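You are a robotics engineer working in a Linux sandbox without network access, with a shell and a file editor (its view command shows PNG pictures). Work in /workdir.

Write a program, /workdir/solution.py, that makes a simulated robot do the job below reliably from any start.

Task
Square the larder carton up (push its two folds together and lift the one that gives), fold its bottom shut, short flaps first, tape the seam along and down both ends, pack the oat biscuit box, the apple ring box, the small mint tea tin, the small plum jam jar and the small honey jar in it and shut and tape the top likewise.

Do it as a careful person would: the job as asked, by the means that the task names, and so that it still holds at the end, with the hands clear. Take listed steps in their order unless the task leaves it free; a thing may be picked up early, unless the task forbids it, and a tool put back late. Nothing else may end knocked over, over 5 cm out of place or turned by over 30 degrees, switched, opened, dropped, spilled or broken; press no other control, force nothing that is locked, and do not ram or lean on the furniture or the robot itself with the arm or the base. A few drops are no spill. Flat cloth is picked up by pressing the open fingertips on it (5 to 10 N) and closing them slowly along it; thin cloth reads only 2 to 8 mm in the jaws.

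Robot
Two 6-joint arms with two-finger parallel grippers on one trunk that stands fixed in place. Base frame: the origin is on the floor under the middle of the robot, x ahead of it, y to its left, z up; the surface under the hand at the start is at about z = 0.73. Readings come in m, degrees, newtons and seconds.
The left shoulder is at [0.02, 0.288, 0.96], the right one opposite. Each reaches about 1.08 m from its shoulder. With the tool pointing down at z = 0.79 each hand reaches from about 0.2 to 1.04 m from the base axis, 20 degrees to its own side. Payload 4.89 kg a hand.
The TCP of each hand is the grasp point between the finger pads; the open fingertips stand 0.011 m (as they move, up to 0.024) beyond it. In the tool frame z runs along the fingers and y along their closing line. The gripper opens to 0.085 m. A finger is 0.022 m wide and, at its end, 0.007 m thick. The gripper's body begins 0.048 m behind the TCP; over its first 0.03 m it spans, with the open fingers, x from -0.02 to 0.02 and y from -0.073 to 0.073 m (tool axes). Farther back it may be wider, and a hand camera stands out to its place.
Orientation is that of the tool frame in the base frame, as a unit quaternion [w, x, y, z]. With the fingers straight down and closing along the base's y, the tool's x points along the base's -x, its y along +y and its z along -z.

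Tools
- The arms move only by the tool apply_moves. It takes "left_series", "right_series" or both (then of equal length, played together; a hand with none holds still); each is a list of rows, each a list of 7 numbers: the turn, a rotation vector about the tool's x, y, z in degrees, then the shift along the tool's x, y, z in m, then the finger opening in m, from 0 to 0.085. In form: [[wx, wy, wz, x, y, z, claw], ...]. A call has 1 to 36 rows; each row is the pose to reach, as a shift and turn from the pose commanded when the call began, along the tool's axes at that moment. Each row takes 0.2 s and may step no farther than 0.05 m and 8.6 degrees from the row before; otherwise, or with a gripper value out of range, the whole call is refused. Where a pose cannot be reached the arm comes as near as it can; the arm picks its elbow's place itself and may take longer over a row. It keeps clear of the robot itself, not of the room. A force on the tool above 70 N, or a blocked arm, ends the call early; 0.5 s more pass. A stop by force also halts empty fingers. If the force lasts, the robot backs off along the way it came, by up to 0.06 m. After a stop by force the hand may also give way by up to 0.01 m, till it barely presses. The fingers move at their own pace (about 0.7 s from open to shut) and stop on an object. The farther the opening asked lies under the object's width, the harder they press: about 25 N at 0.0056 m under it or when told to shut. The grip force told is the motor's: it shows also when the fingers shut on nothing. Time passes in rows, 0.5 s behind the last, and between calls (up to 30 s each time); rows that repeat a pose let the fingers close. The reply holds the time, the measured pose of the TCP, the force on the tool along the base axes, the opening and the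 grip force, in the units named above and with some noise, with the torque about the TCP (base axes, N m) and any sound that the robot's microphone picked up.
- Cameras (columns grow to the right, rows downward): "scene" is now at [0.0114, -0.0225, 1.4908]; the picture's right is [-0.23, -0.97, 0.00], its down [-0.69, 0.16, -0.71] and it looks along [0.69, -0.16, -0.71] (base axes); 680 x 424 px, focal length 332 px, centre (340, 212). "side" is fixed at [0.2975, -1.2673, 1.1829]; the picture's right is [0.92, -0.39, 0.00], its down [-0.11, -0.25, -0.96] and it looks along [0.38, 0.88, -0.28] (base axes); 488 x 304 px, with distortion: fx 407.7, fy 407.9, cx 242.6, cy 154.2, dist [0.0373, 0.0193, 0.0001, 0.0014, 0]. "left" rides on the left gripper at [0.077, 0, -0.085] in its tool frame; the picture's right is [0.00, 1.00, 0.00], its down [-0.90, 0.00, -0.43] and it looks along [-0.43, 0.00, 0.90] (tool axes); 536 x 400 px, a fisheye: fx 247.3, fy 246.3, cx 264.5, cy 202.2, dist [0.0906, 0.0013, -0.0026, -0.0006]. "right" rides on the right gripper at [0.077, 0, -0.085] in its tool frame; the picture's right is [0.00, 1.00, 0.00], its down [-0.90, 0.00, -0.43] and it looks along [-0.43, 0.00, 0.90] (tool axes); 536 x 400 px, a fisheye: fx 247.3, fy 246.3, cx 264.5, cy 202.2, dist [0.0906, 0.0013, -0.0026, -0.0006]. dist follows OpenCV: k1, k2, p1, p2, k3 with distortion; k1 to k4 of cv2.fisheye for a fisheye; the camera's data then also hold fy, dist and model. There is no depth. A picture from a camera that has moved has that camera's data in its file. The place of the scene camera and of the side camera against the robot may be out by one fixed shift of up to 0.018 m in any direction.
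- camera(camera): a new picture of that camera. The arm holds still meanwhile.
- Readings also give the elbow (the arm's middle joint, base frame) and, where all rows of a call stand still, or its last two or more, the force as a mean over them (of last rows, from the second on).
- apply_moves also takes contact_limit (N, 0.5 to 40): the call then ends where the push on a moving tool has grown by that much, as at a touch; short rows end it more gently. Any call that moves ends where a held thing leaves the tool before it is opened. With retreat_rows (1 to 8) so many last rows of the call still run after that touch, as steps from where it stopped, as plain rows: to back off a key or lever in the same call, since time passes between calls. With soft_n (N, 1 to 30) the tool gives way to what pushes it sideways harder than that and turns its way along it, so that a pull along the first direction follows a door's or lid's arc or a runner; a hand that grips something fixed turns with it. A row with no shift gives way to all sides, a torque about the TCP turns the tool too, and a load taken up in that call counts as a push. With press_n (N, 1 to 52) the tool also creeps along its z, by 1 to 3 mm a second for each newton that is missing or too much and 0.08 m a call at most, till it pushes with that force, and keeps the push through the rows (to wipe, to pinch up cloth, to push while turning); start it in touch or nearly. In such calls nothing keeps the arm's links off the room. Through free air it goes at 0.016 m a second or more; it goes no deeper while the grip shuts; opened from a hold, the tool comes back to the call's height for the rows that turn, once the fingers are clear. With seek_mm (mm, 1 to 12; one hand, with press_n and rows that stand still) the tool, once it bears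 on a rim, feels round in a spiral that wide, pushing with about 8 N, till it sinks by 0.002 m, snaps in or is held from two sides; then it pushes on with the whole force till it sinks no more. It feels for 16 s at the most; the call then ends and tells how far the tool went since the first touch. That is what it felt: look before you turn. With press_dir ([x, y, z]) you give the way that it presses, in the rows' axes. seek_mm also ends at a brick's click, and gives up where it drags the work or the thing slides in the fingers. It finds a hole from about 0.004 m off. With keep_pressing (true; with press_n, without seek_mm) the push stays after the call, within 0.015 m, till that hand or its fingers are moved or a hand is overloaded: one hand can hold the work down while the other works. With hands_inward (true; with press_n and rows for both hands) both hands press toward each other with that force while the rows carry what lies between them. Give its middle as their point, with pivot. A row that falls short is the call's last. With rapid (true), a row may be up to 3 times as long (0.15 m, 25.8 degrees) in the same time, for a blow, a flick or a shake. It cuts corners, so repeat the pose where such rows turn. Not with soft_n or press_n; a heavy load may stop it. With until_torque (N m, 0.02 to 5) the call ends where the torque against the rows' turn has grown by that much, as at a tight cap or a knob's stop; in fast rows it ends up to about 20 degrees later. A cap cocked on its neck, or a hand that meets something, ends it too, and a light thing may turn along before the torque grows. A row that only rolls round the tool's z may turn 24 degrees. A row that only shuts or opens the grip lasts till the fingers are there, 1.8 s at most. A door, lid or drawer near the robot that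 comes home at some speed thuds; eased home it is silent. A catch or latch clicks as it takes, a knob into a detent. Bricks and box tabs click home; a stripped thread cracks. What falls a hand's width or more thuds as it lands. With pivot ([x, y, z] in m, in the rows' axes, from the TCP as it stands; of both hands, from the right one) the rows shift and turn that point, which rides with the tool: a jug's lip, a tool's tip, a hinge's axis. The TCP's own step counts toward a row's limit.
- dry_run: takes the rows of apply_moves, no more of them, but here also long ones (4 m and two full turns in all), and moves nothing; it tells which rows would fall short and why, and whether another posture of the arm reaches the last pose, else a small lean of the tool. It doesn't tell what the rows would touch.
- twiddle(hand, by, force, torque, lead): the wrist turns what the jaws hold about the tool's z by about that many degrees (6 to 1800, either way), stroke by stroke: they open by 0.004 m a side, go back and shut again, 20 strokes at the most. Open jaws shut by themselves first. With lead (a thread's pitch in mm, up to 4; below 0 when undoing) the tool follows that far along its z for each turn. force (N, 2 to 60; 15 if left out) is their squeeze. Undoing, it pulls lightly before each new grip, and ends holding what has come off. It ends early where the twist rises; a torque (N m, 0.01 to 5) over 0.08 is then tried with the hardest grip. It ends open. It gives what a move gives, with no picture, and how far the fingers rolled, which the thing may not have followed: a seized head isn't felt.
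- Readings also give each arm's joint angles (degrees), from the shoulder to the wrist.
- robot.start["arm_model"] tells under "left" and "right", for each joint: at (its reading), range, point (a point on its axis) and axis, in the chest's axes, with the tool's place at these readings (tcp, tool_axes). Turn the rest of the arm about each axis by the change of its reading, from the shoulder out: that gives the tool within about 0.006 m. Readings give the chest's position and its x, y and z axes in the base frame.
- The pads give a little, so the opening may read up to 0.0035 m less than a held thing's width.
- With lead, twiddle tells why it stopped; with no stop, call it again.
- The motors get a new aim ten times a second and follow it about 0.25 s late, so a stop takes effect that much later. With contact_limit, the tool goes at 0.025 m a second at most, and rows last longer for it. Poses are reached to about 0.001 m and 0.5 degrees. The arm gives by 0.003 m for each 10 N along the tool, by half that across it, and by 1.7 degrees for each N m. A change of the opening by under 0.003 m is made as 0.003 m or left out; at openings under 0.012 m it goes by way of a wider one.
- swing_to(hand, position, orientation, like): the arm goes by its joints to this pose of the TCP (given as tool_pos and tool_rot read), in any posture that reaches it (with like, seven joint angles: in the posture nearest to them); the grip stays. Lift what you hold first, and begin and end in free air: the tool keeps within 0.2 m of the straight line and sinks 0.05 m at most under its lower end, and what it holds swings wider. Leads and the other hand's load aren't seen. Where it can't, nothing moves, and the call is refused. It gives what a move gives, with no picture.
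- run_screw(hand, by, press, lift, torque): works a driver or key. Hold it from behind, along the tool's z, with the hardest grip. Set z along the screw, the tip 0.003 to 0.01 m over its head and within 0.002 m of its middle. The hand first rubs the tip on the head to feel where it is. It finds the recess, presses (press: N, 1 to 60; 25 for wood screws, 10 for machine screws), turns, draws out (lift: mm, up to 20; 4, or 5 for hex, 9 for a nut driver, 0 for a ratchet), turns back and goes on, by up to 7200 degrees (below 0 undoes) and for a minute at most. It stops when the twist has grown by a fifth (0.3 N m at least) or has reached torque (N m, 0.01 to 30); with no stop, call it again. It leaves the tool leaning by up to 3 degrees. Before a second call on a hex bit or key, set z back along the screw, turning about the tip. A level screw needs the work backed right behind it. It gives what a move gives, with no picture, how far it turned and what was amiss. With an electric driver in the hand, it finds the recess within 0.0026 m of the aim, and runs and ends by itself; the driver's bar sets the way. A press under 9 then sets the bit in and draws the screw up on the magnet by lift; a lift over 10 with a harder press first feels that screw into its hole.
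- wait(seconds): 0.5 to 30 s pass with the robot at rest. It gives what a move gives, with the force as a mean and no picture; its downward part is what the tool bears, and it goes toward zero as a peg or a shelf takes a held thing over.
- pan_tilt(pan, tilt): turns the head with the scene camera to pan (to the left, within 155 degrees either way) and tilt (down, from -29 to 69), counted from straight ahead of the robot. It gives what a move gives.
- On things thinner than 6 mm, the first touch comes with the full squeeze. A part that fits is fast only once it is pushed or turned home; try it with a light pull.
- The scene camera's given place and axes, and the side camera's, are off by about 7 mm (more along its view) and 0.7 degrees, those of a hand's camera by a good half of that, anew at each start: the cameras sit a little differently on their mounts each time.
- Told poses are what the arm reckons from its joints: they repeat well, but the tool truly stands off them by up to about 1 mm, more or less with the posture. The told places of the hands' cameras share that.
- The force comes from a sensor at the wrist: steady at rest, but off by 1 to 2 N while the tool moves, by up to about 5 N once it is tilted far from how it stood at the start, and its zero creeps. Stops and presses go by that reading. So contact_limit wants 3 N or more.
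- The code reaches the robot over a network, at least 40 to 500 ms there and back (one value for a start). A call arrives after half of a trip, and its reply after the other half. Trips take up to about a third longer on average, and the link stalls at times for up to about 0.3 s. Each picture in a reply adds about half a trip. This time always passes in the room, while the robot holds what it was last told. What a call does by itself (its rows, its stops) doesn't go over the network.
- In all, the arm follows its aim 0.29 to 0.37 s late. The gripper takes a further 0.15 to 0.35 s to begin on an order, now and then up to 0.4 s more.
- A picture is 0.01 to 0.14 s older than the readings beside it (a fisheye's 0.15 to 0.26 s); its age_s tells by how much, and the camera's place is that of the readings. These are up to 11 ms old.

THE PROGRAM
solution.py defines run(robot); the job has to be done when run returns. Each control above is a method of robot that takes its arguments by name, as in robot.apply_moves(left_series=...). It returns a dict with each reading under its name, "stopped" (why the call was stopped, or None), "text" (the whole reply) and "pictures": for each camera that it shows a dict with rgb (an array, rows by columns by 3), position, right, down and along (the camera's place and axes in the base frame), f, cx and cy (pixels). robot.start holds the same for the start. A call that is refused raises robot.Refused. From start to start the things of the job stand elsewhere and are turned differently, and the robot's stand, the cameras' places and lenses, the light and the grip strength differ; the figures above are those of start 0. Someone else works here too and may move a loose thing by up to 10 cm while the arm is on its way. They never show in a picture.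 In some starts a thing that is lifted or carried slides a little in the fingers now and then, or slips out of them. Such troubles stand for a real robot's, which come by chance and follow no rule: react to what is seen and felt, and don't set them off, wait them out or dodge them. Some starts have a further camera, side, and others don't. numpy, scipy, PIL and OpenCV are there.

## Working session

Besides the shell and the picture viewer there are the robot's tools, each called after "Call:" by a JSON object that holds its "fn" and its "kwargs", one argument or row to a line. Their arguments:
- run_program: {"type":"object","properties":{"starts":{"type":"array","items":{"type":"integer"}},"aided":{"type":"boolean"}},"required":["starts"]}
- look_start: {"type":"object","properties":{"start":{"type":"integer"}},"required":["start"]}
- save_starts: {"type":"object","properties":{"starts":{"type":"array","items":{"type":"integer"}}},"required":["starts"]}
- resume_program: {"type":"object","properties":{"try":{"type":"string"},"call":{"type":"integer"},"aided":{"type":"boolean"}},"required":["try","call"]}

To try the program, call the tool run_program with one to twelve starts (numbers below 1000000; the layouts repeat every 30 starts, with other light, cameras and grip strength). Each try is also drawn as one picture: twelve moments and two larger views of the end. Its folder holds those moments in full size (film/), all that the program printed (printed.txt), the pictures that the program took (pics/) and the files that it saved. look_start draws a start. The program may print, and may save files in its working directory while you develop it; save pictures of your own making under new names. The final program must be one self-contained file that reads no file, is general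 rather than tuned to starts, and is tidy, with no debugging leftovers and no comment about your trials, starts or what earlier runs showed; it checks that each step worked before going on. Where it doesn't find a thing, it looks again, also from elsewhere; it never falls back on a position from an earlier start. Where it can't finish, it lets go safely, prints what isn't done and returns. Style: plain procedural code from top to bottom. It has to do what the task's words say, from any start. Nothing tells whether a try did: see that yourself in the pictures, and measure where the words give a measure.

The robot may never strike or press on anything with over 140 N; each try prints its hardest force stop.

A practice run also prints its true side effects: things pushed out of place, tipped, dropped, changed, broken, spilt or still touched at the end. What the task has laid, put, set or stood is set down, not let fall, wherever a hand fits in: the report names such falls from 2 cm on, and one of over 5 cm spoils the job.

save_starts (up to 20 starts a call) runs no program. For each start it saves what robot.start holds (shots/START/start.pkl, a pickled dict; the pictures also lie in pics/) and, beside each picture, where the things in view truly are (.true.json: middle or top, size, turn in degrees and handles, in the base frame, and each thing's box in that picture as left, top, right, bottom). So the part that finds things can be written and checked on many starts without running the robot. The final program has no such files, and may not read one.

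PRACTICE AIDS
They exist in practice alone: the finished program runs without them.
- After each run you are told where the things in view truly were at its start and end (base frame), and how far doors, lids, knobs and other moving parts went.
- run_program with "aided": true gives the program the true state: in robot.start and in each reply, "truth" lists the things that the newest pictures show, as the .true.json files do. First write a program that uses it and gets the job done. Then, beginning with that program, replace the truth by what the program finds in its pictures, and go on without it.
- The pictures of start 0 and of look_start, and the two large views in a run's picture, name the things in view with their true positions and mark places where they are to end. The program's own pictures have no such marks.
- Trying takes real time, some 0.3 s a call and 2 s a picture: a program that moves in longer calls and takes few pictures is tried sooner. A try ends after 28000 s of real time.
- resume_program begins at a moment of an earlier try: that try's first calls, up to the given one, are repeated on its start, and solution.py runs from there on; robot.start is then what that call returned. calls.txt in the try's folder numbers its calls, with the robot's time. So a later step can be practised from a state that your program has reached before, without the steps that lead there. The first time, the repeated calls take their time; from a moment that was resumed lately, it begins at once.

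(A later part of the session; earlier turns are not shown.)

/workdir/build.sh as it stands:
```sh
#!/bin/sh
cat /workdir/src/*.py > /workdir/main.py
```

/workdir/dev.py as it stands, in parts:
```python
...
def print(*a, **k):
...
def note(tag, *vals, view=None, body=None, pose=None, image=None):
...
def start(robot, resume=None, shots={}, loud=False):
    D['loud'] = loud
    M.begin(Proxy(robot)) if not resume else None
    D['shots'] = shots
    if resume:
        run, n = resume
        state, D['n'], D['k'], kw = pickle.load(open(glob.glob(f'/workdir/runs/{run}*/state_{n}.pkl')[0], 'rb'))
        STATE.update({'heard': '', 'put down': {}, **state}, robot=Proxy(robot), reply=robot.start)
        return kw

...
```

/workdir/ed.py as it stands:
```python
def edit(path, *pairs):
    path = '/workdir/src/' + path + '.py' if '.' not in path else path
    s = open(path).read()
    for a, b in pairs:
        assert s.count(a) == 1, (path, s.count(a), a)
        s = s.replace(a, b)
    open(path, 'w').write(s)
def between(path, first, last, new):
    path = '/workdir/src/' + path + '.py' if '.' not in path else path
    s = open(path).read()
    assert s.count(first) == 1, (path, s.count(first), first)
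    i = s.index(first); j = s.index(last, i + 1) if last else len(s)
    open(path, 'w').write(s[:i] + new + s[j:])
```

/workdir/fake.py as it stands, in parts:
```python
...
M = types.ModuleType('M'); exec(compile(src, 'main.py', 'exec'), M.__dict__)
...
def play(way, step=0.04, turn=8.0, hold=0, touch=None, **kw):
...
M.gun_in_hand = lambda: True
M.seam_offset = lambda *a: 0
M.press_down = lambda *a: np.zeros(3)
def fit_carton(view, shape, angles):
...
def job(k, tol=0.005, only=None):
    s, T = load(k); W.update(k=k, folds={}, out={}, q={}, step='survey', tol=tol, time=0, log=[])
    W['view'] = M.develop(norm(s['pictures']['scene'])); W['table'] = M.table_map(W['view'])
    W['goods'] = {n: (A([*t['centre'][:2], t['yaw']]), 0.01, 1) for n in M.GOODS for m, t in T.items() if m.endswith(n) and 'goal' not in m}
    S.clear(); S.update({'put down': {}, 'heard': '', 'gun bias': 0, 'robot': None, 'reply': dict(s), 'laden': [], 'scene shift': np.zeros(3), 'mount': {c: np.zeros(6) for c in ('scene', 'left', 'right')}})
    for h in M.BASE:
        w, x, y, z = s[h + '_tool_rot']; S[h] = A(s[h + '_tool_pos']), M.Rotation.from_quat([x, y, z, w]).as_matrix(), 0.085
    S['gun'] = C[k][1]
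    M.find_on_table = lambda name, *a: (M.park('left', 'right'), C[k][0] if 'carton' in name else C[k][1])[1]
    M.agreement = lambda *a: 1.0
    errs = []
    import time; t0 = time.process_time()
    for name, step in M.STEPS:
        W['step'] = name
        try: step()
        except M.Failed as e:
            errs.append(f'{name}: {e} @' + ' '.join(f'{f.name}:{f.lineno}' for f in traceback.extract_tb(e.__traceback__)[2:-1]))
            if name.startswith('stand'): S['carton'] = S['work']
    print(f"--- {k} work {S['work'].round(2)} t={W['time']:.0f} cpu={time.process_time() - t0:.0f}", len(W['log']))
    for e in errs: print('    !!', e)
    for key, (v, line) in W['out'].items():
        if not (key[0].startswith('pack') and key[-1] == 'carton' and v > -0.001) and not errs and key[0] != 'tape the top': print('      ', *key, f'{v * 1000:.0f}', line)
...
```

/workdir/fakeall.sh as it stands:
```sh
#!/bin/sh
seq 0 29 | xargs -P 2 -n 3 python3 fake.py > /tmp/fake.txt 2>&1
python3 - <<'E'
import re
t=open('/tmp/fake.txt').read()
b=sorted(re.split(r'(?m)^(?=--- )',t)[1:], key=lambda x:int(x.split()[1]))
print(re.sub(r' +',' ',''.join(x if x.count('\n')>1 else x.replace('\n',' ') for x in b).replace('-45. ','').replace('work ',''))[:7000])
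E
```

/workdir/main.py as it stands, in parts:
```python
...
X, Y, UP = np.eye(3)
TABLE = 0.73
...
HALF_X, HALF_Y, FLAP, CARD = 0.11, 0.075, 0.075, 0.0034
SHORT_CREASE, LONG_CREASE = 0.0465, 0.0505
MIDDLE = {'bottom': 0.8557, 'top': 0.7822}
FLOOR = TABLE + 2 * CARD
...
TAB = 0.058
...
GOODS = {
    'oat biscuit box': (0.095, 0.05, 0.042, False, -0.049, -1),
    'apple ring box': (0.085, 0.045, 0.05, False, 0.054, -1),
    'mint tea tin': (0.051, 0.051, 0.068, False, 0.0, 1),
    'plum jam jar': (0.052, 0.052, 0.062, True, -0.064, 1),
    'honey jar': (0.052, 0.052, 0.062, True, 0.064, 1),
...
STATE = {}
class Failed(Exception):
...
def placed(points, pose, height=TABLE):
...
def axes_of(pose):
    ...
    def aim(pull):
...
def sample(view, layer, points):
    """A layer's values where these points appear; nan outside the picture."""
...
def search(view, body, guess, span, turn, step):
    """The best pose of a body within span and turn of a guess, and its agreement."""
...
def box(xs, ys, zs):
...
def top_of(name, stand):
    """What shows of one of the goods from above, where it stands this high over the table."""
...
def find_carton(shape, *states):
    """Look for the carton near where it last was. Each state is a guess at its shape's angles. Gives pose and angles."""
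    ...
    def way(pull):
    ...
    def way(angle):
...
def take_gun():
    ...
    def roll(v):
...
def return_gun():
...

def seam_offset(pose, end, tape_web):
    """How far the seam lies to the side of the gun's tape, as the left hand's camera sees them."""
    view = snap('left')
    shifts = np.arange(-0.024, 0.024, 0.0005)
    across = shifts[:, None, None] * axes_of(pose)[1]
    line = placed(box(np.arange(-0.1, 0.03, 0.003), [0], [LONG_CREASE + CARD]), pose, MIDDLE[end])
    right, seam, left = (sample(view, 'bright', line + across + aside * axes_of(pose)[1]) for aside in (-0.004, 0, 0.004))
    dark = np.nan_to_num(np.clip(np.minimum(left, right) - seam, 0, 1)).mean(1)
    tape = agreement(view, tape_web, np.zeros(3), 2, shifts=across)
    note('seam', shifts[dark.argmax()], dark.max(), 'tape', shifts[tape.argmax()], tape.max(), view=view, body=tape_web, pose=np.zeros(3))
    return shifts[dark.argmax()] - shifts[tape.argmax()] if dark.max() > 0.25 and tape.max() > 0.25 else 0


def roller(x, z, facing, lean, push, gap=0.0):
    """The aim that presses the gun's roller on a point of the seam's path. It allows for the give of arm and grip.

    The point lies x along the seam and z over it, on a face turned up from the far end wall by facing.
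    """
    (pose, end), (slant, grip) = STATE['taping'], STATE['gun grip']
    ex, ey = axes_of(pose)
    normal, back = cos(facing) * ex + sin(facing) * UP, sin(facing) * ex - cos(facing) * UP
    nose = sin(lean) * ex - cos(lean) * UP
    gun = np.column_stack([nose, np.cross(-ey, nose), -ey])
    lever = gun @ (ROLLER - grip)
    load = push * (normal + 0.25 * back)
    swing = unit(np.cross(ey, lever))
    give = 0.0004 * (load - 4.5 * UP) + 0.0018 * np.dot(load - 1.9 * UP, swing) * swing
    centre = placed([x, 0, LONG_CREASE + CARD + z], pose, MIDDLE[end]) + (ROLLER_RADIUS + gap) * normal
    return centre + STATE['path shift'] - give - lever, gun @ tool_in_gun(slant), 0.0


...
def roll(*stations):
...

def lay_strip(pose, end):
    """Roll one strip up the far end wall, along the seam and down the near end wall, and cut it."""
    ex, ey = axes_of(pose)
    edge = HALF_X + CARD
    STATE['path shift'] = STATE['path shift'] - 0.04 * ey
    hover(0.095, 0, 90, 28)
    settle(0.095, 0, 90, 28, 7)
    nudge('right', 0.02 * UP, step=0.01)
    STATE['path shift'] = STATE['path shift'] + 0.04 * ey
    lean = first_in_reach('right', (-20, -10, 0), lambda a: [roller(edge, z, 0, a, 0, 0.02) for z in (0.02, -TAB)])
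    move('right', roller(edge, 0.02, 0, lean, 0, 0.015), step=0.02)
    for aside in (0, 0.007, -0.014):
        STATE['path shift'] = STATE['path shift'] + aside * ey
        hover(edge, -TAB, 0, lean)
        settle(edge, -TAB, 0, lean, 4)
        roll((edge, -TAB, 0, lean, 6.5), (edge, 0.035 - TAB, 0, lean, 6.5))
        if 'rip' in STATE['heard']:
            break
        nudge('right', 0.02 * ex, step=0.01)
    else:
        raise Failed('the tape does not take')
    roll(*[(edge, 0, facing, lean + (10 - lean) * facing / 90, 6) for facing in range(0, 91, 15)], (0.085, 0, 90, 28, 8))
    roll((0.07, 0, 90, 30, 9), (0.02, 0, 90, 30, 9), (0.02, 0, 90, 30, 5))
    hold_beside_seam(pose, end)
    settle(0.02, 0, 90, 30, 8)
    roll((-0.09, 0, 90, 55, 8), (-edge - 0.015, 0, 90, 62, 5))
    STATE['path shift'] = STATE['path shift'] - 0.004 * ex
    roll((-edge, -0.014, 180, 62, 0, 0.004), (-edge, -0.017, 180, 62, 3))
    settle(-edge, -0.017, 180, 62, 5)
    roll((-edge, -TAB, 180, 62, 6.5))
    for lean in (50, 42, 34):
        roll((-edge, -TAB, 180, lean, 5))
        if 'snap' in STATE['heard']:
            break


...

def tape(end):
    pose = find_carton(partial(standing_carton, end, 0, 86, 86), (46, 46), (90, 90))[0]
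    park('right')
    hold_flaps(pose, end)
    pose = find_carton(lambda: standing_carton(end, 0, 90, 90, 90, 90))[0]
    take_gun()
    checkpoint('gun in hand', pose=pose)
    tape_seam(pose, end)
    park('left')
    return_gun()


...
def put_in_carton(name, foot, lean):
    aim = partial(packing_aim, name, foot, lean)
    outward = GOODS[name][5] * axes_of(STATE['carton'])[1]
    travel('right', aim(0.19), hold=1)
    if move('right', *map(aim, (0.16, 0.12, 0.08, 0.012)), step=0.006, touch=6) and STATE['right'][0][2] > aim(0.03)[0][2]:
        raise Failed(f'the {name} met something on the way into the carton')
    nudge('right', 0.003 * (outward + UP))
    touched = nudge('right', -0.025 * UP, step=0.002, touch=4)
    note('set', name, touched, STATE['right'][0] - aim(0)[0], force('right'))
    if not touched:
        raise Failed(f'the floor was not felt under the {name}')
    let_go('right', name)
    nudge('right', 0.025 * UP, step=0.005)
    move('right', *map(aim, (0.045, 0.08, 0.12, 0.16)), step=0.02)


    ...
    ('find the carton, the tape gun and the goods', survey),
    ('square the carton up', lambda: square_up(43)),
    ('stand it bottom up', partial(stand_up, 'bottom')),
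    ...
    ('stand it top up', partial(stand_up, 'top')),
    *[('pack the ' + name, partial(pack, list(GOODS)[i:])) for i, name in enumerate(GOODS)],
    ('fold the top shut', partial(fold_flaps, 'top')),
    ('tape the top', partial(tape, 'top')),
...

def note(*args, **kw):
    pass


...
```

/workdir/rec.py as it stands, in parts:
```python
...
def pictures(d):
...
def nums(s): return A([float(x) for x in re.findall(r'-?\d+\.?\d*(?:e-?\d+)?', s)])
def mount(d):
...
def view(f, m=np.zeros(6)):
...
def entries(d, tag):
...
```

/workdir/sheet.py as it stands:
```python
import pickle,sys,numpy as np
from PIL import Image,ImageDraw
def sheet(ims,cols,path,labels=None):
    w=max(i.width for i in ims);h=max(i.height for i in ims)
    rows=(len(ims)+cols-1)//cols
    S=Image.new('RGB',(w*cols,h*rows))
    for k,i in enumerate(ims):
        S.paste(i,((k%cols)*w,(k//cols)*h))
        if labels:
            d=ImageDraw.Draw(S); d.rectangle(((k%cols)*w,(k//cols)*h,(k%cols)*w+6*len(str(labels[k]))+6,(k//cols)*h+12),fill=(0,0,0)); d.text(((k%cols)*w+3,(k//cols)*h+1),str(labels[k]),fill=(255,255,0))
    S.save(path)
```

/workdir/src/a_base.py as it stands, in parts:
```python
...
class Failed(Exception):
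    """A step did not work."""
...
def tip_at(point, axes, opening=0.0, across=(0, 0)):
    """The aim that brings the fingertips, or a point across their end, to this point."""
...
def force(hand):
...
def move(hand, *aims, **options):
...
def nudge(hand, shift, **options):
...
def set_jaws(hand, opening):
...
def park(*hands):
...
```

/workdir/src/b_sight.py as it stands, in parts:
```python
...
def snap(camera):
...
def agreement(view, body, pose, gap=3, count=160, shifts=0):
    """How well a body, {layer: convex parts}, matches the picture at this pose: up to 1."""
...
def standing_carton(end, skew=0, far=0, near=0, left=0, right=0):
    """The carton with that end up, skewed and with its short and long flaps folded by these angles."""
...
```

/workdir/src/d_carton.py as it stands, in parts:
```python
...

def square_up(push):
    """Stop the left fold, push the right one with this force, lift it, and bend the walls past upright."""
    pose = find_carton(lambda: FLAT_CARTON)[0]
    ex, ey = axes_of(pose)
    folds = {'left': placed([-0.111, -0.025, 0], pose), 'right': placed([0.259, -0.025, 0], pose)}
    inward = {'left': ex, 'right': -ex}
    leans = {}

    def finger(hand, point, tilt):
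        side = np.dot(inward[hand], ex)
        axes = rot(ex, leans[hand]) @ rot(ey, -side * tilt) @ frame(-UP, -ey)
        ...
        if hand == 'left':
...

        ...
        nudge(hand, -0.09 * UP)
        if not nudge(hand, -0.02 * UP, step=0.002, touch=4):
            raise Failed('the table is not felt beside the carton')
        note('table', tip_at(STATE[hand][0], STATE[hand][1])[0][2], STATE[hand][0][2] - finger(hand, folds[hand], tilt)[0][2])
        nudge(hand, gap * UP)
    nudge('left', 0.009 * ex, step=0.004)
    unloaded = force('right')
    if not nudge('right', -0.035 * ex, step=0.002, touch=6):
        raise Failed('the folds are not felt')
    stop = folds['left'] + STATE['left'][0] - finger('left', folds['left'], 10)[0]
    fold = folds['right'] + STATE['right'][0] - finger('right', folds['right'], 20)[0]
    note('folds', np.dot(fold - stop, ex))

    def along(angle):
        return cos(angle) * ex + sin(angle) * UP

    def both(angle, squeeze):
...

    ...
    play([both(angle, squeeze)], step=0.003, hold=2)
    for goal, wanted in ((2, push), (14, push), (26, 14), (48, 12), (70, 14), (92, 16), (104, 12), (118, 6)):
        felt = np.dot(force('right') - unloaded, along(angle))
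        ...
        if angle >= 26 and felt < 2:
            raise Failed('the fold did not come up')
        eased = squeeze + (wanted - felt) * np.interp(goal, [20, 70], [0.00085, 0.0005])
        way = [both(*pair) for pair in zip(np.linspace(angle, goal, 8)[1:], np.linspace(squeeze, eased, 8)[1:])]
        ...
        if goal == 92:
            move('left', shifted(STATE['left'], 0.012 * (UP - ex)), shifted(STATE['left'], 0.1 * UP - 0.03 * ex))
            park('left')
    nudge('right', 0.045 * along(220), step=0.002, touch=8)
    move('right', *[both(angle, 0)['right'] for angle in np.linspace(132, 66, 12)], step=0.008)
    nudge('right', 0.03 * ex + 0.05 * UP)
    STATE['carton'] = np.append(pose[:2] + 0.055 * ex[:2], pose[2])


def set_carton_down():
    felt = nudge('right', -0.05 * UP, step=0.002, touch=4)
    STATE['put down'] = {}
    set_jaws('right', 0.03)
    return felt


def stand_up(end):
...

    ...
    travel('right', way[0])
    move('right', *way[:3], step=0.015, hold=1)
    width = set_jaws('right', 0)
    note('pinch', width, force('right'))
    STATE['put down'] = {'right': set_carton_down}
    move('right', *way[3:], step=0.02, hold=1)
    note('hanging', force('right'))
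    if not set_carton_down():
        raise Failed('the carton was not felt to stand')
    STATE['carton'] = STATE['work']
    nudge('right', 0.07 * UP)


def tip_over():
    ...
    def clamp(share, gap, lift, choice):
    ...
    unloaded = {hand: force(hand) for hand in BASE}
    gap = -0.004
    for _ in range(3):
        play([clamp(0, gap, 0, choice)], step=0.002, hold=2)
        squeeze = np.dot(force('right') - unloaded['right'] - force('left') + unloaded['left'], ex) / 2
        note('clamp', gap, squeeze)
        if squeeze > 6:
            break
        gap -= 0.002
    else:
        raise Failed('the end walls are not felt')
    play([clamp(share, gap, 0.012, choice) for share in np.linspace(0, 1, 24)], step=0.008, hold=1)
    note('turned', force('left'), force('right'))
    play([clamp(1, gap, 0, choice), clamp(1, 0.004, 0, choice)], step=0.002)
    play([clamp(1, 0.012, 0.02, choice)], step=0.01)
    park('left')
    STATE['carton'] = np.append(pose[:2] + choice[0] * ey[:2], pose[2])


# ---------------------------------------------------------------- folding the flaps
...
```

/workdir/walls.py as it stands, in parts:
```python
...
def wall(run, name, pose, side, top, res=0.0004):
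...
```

View /tmp/v.png

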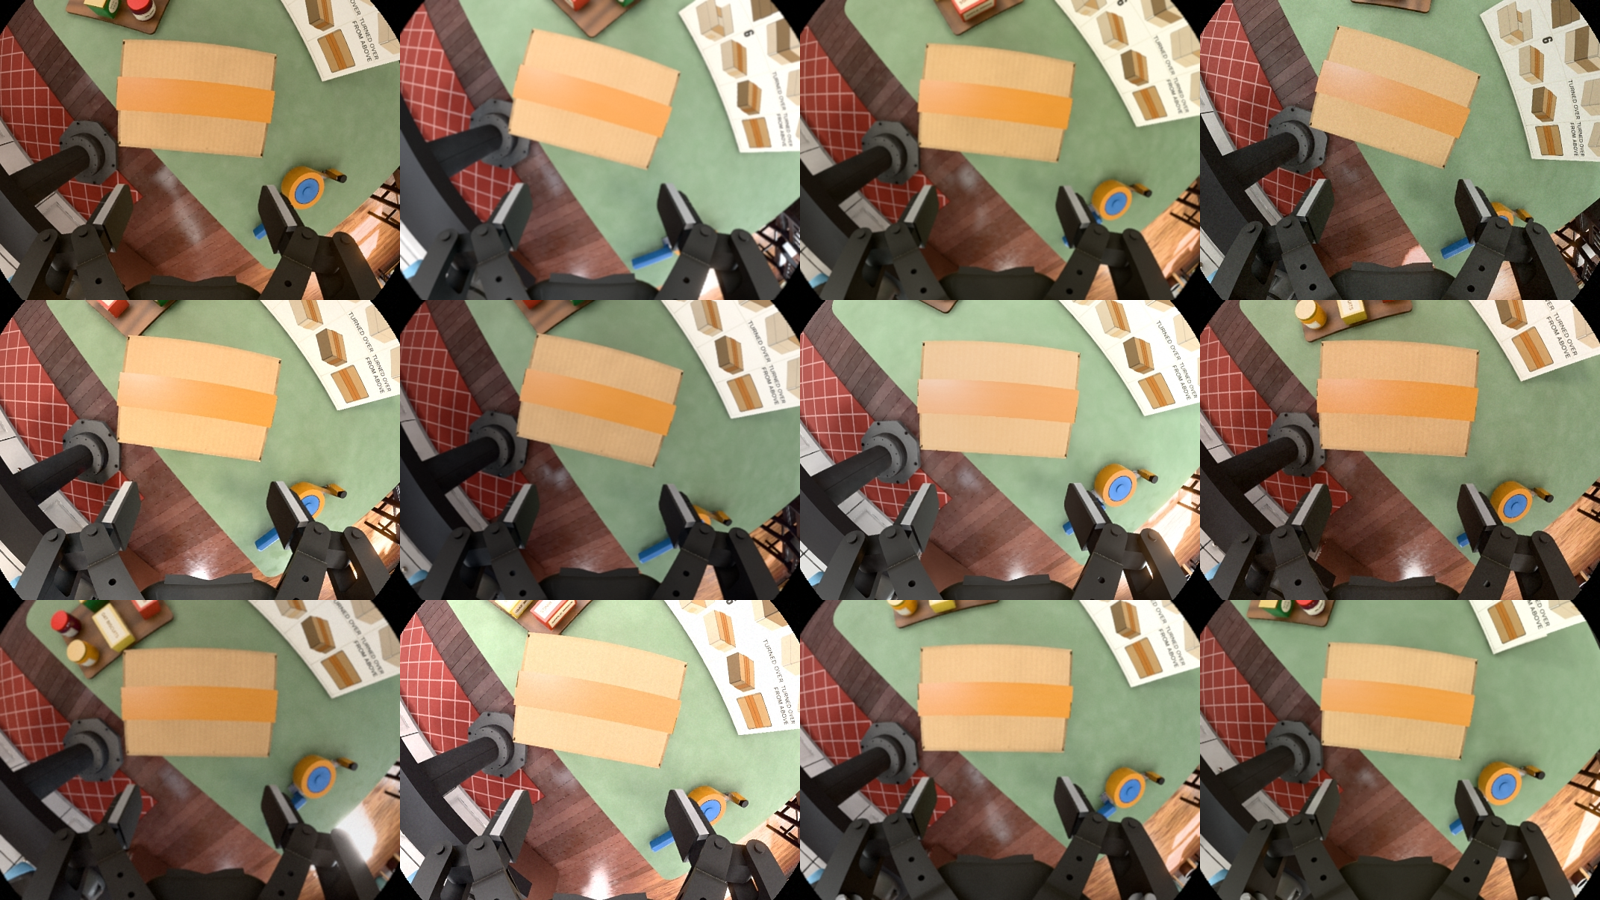

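```bash
cd /workdir && cat > g10.py <<'E'
import rec, glob, re, sys, numpy as np, main as M
from main import *
np.set_printoptions(precision=2, suppress=True, linewidth=200)
def slit(view, pose, end, xs, shifts):
    points = placed(box(xs, shifts, [LONG_CREASE + CARD]), pose, MIDDLE[end]).reshape(len(xs), -1, 3)
    right, seam, left = (sample(view, 'bright', points + aside * axes_of(pose)[1]) for aside in (-0.004, 0, 0.004))
    return np.nan_to_num(np.clip(np.minimum(left, right) - seam, 0, 1))
for d in sorted(glob.glob('runs/05[34]*'))[1:]:
    P=rec.pictures(d); m=rec.mount(d)
    E=list(rec.entries(d,'carton')); out=[]
    for tag,pickone in (('tip',0),('tape the bottom',1)):
      for n,step,t,tr in [e for e in E if e[1].startswith(tag)][pickone:][:1]:
        v=rec.view(P[n],m); pose=rec.nums(t)[:3]
        o=slit(v,pose,'bottom',np.arange(-.099,.1,.002),np.arange(-.01,.01,.0005)).reshape(10,10,-1).mean(1).max(1)
        out.append(str(o))
    print(d[14:],*out)
E
python g10.py
```

```text
2 [0.01 0.01 0.01 0.01 0.01 0.01 0.01 0.01 0.01 0.01] [1. 1. 1. 1. 1. 1. 1. 1. 1. 1.]
3 [0.98 0.97 0.93 0.91 0.93 0.95 0.91 0.94 0.94 0.91]
4 [0.   0.   0.   0.   0.01 0.   0.   0.   0.   0.  ] [0.92 0.76 0.73 0.77 0.83 0.84 0.81 0.78 0.77 0.76]
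5 [0.   0.   0.   0.01 0.   0.01 0.01 0.01 0.01 0.  ] [0.94 0.9  0.87 0.85 0.87 0.87 0.9  0.87 0.84 0.84]
6 [0.01 0.01 0.01 0.01 0.01 0.02 0.02 0.03 0.01 0.01] [1.   1.   1.   0.98 1.   1.   1.   1.   1.   1.  ]
8 [0.   0.   0.01 0.   0.01 0.01 0.01 0.01 0.01 0.01] [1. 1. 1. 1. 1. 1. 1. 1. 1. 1.]
9 [0.   0.   0.   0.   0.01 0.   0.   0.01 0.01 0.01] [1.   1.   0.98 0.97 0.99 1.   1.   1.   0.97 0.99]
10 [0.   0.   0.   0.01 0.01 0.   0.   0.   0.01 0.  ] [1.   1.   0.99 1.   1.   1.   1.   1.   1.   0.98]
11 [0.01 0.01 0.01 0.01 0.01 0.01 0.01 0.01 0.01 0.01] [1. 1. 1. 1. 1. 1. 1. 1. 1. 1.]
12 [0.01 0.01 0.01 0.01 0.02 0.02 0.01 0.01 0.02 0.01] [0.91 0.91 0.67 0.95 0.83 0.91 0.92 0.62 0.91 0.86]
13 [0.01 0.01 0.01 0.01 0.01 0.01 0.01 0.01 0.01 0.01] [1. 1. 1. 1. 1. 1. 1. 1. 1. 1.]
14 [0.01 0.01 0.01 0.01 0.01 0.01 0.01 0.01 0.01 0.  ] [0.89 0.95 0.81 0.96 1.   0.9  0.99 0.98 0.9  1.  ]
15 [0.   0.   0.   0.01 0.01 0.01 0.01 0.01 0.01 0.01] [1.   0.98 0.89 0.99 0.99 1.   1.   0.99 1.   0.99]
16 [0.01 0.01 0.01 0.02 0.01 0.01 0.01 0.01 0.01 0.02] [1. 1. 1. 1. 1. 1. 1. 1. 1. 1.]
7 [0.96 0.91 1.   0.94 1.   0.93 1.   0.94 0.96 0.94]
```

```bash
cd /workdir && cat > g11.py <<'E'
import rec, glob, re, sys, numpy as np, main as M
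from main import *
from PIL import Image
from sheet import sheet
ims=[]; res={n:([],[]) for n in GOODS}
for d in sorted(glob.glob('runs/05[34]*'))[1:]:
    P=rec.pictures(d); m=rec.mount(d); seen=set()
    for n,step,t,tr in rec.entries(d,'carton'):
        order=['pack the '+g for g in GOODS]+['fold the top shut']
        if step not in order or step in seen: continue
        seen.add(step); k=order.index(step); v=rec.view(P[n],m); pose=rec.nums(t)[:3]
        for i,name in enumerate(GOODS):
            if i in (k,k-1):
                x,side=GOODS[name][4:]
                place=np.append(placed([x,side*.04,0],pose)[:2],pose[2])
                p,s=search(v,top_of(name,FLOOR-TABLE),place,.012,0 if GOODS[name][3] else 6,.003)
                res[name][i==k].append(round(float(s),2))
        if k==5: ims.append(Image.fromarray(v['rgb']).resize((400,300)))
for n,(a,b) in res.items(): print(n,'in',a,'\n    not',b)
sheet(ims[:8],4,'/tmp/v.png',['']*8)
E
python g11.py; grep -h "roll: (-0.1134 -0.058 180 62" runs/05[34]*/log.txt | sed 's/.*heard/heard/; s/^ *#.*/none/' | sort | uniq -c
```

```text
oat biscuit box in [1.0, 1.0, 1.0, 1.0, 1.0, 1.0, 1.0, 1.0, 1.0, 1.0, 1.0, 1.0] 
    not [0.32, 0.36, 0.32, 0.3, 0.29, 0.39, 0.34, 0.33, 0.31, 0.42, 0.32, 0.35, 0.43]
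apple ring box in [0.85, 0.85, 0.87, 0.88, 0.84, 0.87, 0.82, 0.88, 0.85, 0.89, 0.88, 0.89] 
    not [0.19, 0.16, 0.19, 0.18, 0.21, 0.14, 0.16, 0.14, 0.19, 0.18, 0.17, 0.16]
mint tea tin in [1.0, 1.0, 1.0, 1.0, 1.0, 1.0, 1.0, 1.0, 1.0, 1.0, 1.0] 
    not [0.38, 0.52, 0.44, 0.37, 0.54, 0.52, 0.37, 0.45, 0.47, 0.38, 0.49, 0.59]
plum jam jar in [1.0, 1.0, 1.0, 1.0, 1.0, 1.0, 1.0, 1.0, 1.0, 1.0, 1.0] 
    not [0.0, 0.0, 0.0, 0.0, 0.0, 0.0, 0.0, 0.0, 0.0, 0.0, 0.0]
honey jar in [1.0, 1.0, 1.0, 1.0, 1.0] 
    not [0.45, 0.6, 0.48, 0.68, 0.7, 0.58, 0.47, 0.41, 0.41, 0.51, 0.52]
      9 heard: rip
      4 heard: rip, rip
      3 heard: rip, rip, snap, rip
      5 heard: rip, snap, rip
```

View /tmp/v.png

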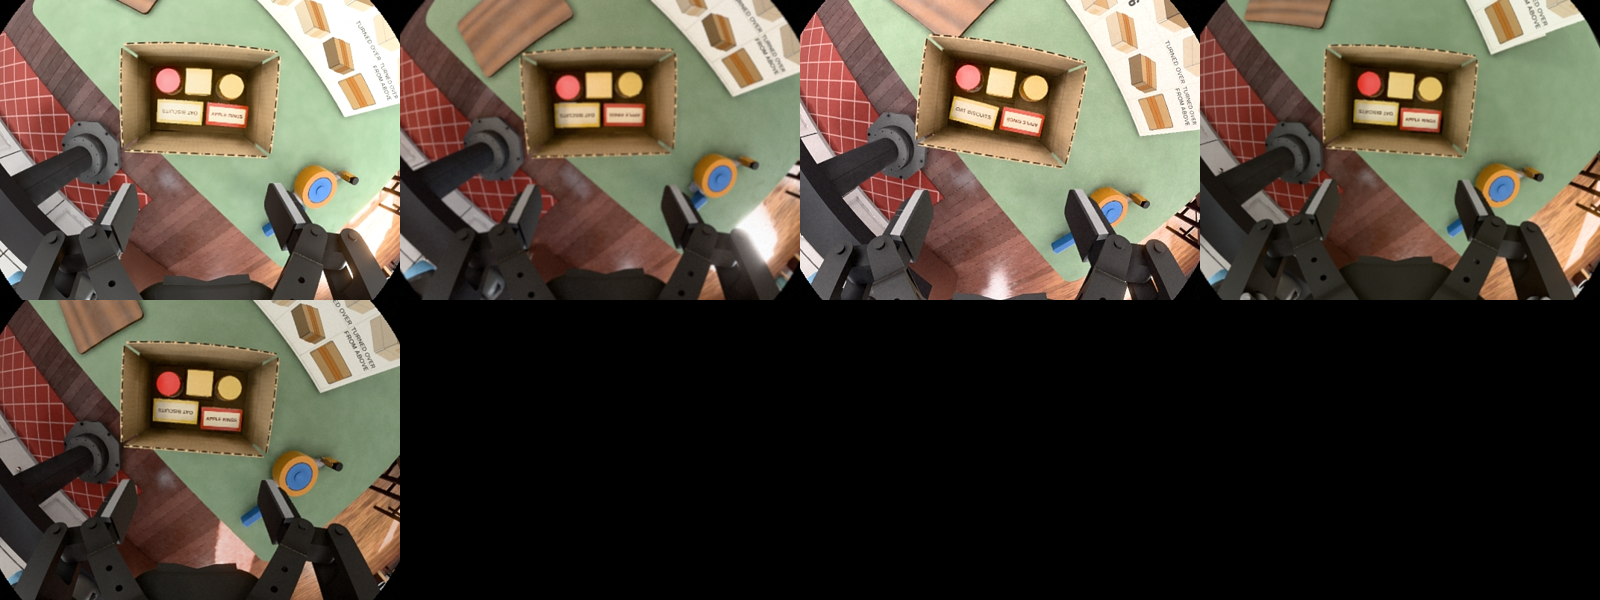

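```bash
cd /workdir && python - <<'E'
from ed import *
edit('d_carton',
('''def square_up(push):
    """Stop the left fold, push the right one with this force, lift it, and bend the walls past upright."""
''','''def square_up():
    """Stop the left fold, push the right one, lift it, and bend the walls past upright."""
'''),
('''        if not nudge(hand, -0.02 * UP, step=0.002, touch=4):
            raise Failed('the table is not felt beside the carton')
        note('table', tip_at(STATE[hand][0], STATE[hand][1])[0][2], STATE[hand][0][2] - finger(hand, folds[hand], tilt)[0][2])
''','''        touched = nudge(hand, -0.02 * UP, step=0.002, touch=4)
        note('table', STATE[hand][0][2] - finger(hand, folds[hand], tilt)[0][2])
        if not touched or STATE[hand][0][2] > finger(hand, folds[hand], tilt)[0][2] + 0.0075:
            raise Failed('the table is not felt beside the carton')
'''),
('''    if not nudge('right', -0.035 * ex, step=0.002, touch=6):
        raise Failed('the folds are not felt')
''','''    touched = nudge('right', -0.035 * ex, step=0.002, touch=6)
'''),
('''    note('folds', np.dot(fold - stop, ex))
''','''    note('folds', np.dot(fold - stop, ex))
    if not touched or abs(np.dot(fold - stop, ex) - 0.364) > 0.01:
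        raise Failed('the folds are not felt')
'''),
("((2, push), (14, push), (26, 14)", "((2, STATE['push']), (14, STATE['push']), (26, 14)"),
('''            raise Failed('the fold did not come up')
''','''            STATE['push'] += 6
            raise Failed('the fold did not come up')
'''),
('''    STATE['carton'] = np.append(pose[:2] + 0.055 * ex[:2], pose[2])
''','''    STATE['carton'] = np.append(pose[:2] + 0.055 * ex[:2], pose[2])
    if find_carton(lying_carton, [88])[1][0] < 55:
        raise Failed('the carton does not stay open')
'''),
('''    move('right', *way[:3], step=0.015, hold=1)
    width = set_jaws('right', 0)
    note('pinch', width, force('right'))
''','''    move('right', *way[:2], step=0.015)
    if move('right', way[2], step=0.005, touch=6) or not 0.0018 < set_jaws('right', 0) < 0.012:
        set_jaws('right', 0.05)
        move('right', way[1], step=0.015)
        raise Failed('the flap is not in the jaws')
    note('pinch', STATE['reply']['right_width'], force('right'))
'''),
('''    STATE['carton'] = STATE['work']
    nudge('right', 0.07 * UP)
''','''    find_carton(partial(standing_carton, end), [0])
'''),
('''    set_jaws('right', 0.03)
    return felt
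''','''    set_jaws('right', 0.03)
    nudge('right', 0.07 * UP)
    return felt
'''),
('''    note('hanging', force('right'))
''','''    note('hanging', force('right'))
    STATE['carton'] = STATE['work']
'''),
('''    gap = -0.004
    for _ in range(3):
        play([clamp(0, gap, 0, choice)], step=0.002, hold=2)
        squeeze = np.dot(force('right') - unloaded['right'] - force('left') + unloaded['left'], ex) / 2
        note('clamp', gap, squeeze)
        if squeeze > 6:
            break
        gap -= 0.002
    else:
''','''
    def squeeze():
        return np.dot(force('right') - unloaded['right'] - force('left') + unloaded['left'], ex) / 2

    for gap in (-0.004, -0.006, -0.008):
        play([clamp(0, gap, 0, choice)], step=0.002, hold=2)
        note('clamp', gap, squeeze())
        if squeeze() > 6:
            break
    else:
'''),
('''    note('turned', force('left'), force('right'))
''','''    note('turned', squeeze(), force('left'), force('right'))
'''),
('''    STATE['carton'] = np.append(pose[:2] + choice[0] * ey[:2], pose[2])
''','''    STATE['carton'] = np.append(pose[:2] + choice[0] * ey[:2], pose[2])
    find_carton(partial(lying_carton, shut=True), [88])
'''))
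between('e_tape', "def seam_offset(", "def roller(", '''def slit(view, pose, end, xs, ys):
    """How strongly the dark line of an untaped seam shows at these places on the carton's top."""
    points = placed(box(xs, ys, [LONG_CREASE + CARD]), pose, MIDDLE[end]).reshape(len(xs), len(ys), 3)
    right, seam, left = (sample(view, 'bright', points + aside * axes_of(pose)[1]) for aside in (-0.004, 0, 0.004))
    return np.nan_to_num(np.clip(np.minimum(left, right) - seam, 0, 1))


def seam_offset(pose, end, tape_web):
    """How far the seam lies to the side of the gun's tape, as the left hand's camera sees them."""
    view = snap('left')
    shifts = np.arange(-0.024, 0.024, 0.0005)
    dark = slit(view, pose, end, np.arange(-0.1, 0.03, 0.003), shifts).mean(0)
    tape = agreement(view, tape_web, np.zeros(3), 2, shifts=shifts[:, None, None] * axes_of(pose)[1])
    note('seam', shifts[dark.argmax()], dark.max(), 'tape', shifts[tape.argmax()], tape.max(), view=view, body=tape_web, pose=np.zeros(3))
    return shifts[dark.argmax()] - shifts[tape.argmax()] if dark.max() > 0.25 and tape.max() > 0.25 else 0


''')
edit('e_tape',
('''        if 'rip' in STATE['heard']:
            break
''','''        if tab_laid(end, 'far'):
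            break
'''),
('''    roll((-edge, -TAB, 180, 62, 6.5))
''','''    roll((-edge, -TAB, 180, 62, 6.5))
    tab_laid(end, 'near')
'''),
('''def lay_strip(pose, end):''','''def tab_laid(end, wall):
    """Whether tape has been heard to come off the roll on this end wall."""
    if 'rip' in STATE['heard']:
        STATE['tabs'].add((end, wall))
    return (end, wall) in STATE['tabs']


def lay_strip(pose, end):'''),
('''def tape(end):''','''def check_tape(end):
    pose = find_carton(partial(standing_carton, end, 0, 90, 90, 90, 90))[0]
    view = snap('right')
    bare = slit(view, pose, end, np.arange(-0.099, 0.1, 0.002), np.arange(-0.01, 0.01, 0.0005)).reshape(10, 10, -1).mean(1).max()
    band = sample(view, 'orange', placed(box(np.arange(-0.1, 0.1, 0.02), [0, 0.04], [LONG_CREASE + CARD]), pose, MIDDLE[end]))
    note('taped', bare, np.max(band[::2] - band[1::2]))
    if bare > 0.3 or not np.any(band[::2] - band[1::2] > 0.2):
        raise Failed('the seam is not taped all along')
    if (end, 'near') not in STATE['tabs']:
        raise Failed('the tape does not go down the near end')


def tape(end):'''),
('''    park('left')
    return_gun()
''','''    park('left')
    return_gun()
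    check_tape(end)
'''),
("pose = find_carton(lambda: standing_carton(end, 0, 90, 90, 90, 90))[0]\n    take_gun()", "pose = find_carton(partial(standing_carton, end, 0, 90, 90, 90, 90))[0]\n    take_gun()"))
edit('g_run', ("lambda: square_up(43)", "square_up"), ("'heard': '', ", "'heard': '', 'tabs': set(), 'push': 43, "))
edit('f_pack', ('''    if not touched:
        raise Failed(f'the floor was not felt under the {name}')''', '''    if not touched or STATE['right'][0][2] > aim(0.025)[0][2]:
        raise Failed(f'the floor was not felt under the {name}')'''))
edit('fake.py', ("'gun bias': 0, ", "'tabs': set(), 'push': 43, "), ("M.seam_offset = lambda *a: 0", "M.seam_offset = lambda *a: 0\nM.check_tape = lambda end: M.find_carton(M.partial(M.standing_carton, end, 0, 90, 90, 90, 90))"))
edit('dev.py', ("{'heard': '', 'put down': {}, **state}", "{'heard': '', 'put down': {}, 'tabs': set(), 'push': 43, **state}"))
E
./build.sh; sed -n '/^def stand_up/,/^def tip_over/p' src/d_carton.py | tail -22; ./fakeall.sh
```

```text
                *[hanging(share, pose[2], start, 0.04) for share in np.linspace(0, 1, 16)],
                *[hanging(1, yaw, centre + rot(UP, yaw) @ offset, 0.04) for yaw in np.linspace(pose[2], final, 20)],
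                hanging(1, final, goal, 0.04), hanging(1, final, goal, 0.01)]

    way = aims(first_in_reach('right', product((1, -1), (WORK_YAW - 180, WORK_YAW), range(10, 34, 2)), aims))
    travel('right', way[0])
    move('right', *way[:2], step=0.015)
    if move('right', way[2], step=0.005, touch=6) or not 0.0018 < set_jaws('right', 0) < 0.012:
        set_jaws('right', 0.05)
        move('right', way[1], step=0.015)
        raise Failed('the flap is not in the jaws')
    note('pinch', STATE['reply']['right_width'], force('right'))
    STATE['put down'] = {'right': set_carton_down}
    move('right', *way[3:], step=0.02, hold=1)
    note('hanging', force('right'))
    STATE['carton'] = STATE['work']
    if not set_carton_down():
        raise Failed('the carton was not felt to stand')
    find_carton(partial(standing_carton, end), [0])


def tip_over():
--- 0 [ 0.73 -0.27 ] t=1138 cpu=7 6 --- 1 [ 0.82 -0.21 ] t=1263 cpu=8 9 --- 2 [ 0.79 -0.18 ] t=1078 cpu=6 5 --- 3 [ 0.85 -0.18 ] t=1323 cpu=9 10 --- 4 [ 0.64 -0.19 ] t=1132 cpu=7 6 --- 5 [ 0.78 -0.28 ] t=1216 cpu=8 8 --- 6 [ 0.74 -0.17 ] t=1290 cpu=9 10 --- 7 [ 0.88 -0.35 ] t=1080 cpu=6 5
 square the carton up left knuckle plum 3 square_up:584
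 tape the bottom left joint carton -1 hold_beside_seam:955
--- 8 [ 0.77 -0.23 ] t=1220 cpu=7 8 --- 9 [ 0.72 -0.19 ] t=1214 cpu=8 8 --- 10 [ 0.77 -0.27 ] t=1228 cpu=8 8 --- 11 [ 0.74 -0.25 ] t=1092 cpu=6 5 --- 12 [ 0.74 -0.35 ] t=1089 cpu=6 5 --- 13 [ 0.76 -0.19 ] t=1076 cpu=6 5 --- 14 [ 0.77 -0.31 ] t=1134 cpu=7 6 --- 15 [ 0.78 -0.25 ] t=1089 cpu=6 5 --- 16 [ 0.75 -0.22 ] t=1128 cpu=7 6
 square the carton up left knuckle plum 1 square_up:622
--- 17 [ 0.84 -0.24 ] t=1171 cpu=7 7 --- 18 [ 0.75 -0.27 ] t=1086 cpu=6 5 --- 19 [ 0.74 -0.27 ] t=1181 cpu=7 7 --- 20 [ 0.8 -0.28 ] t=1303 cpu=8 9
 square the carton up right joint gun 4 square_up:583
--- 21 [ 0.84 -0.17 ] t=1304 cpu=8 10 --- 22 [ 0.84 -0.24 ] t=1202 cpu=7 7 --- 23 [ 0.78 -0.14 ] t=1202 cpu=7 8
 square the carton up left knuckle plum 3 square_up:619
 square the carton up left knuckle honey 3 square_up:622
--- 24 [ 0.78 -0.3 ] t=1089 cpu=6 5 --- 25 [ 0.68 -0.26 ] t=1121 cpu=7 6 --- 26 [ 0.9 -0.3 ] t=1237 cpu=8 8
 tape the bottom left joint carton -1 hold_beside_seam:955
--- 27 [ 0.78 -0.21 ] t=1166 cpu=7 7 --- 28 [ 0.73 -0.25 ] t=1081 cpu=6 5
 square the carton up right knuckle gun 5 square_up:584
--- 29 [ 0.79 -0.18 ] t=1145 cpu=7 6 
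```

```bash
cd /workdir && cat > strip.py <<'E'
"""main.py without the development hooks -> final.py"""
import re
s = open('/workdir/main.py').read()
s = s[:s.index('\n\ndef note(')]
s = re.sub(r'(?m)^ *(note|checkpoint)\(.*\n', '', s)
open('/workdir/final.py', 'w').write(s)
compile(s, 'final.py', 'exec')
E
python strip.py
```

```text
(no output)
```

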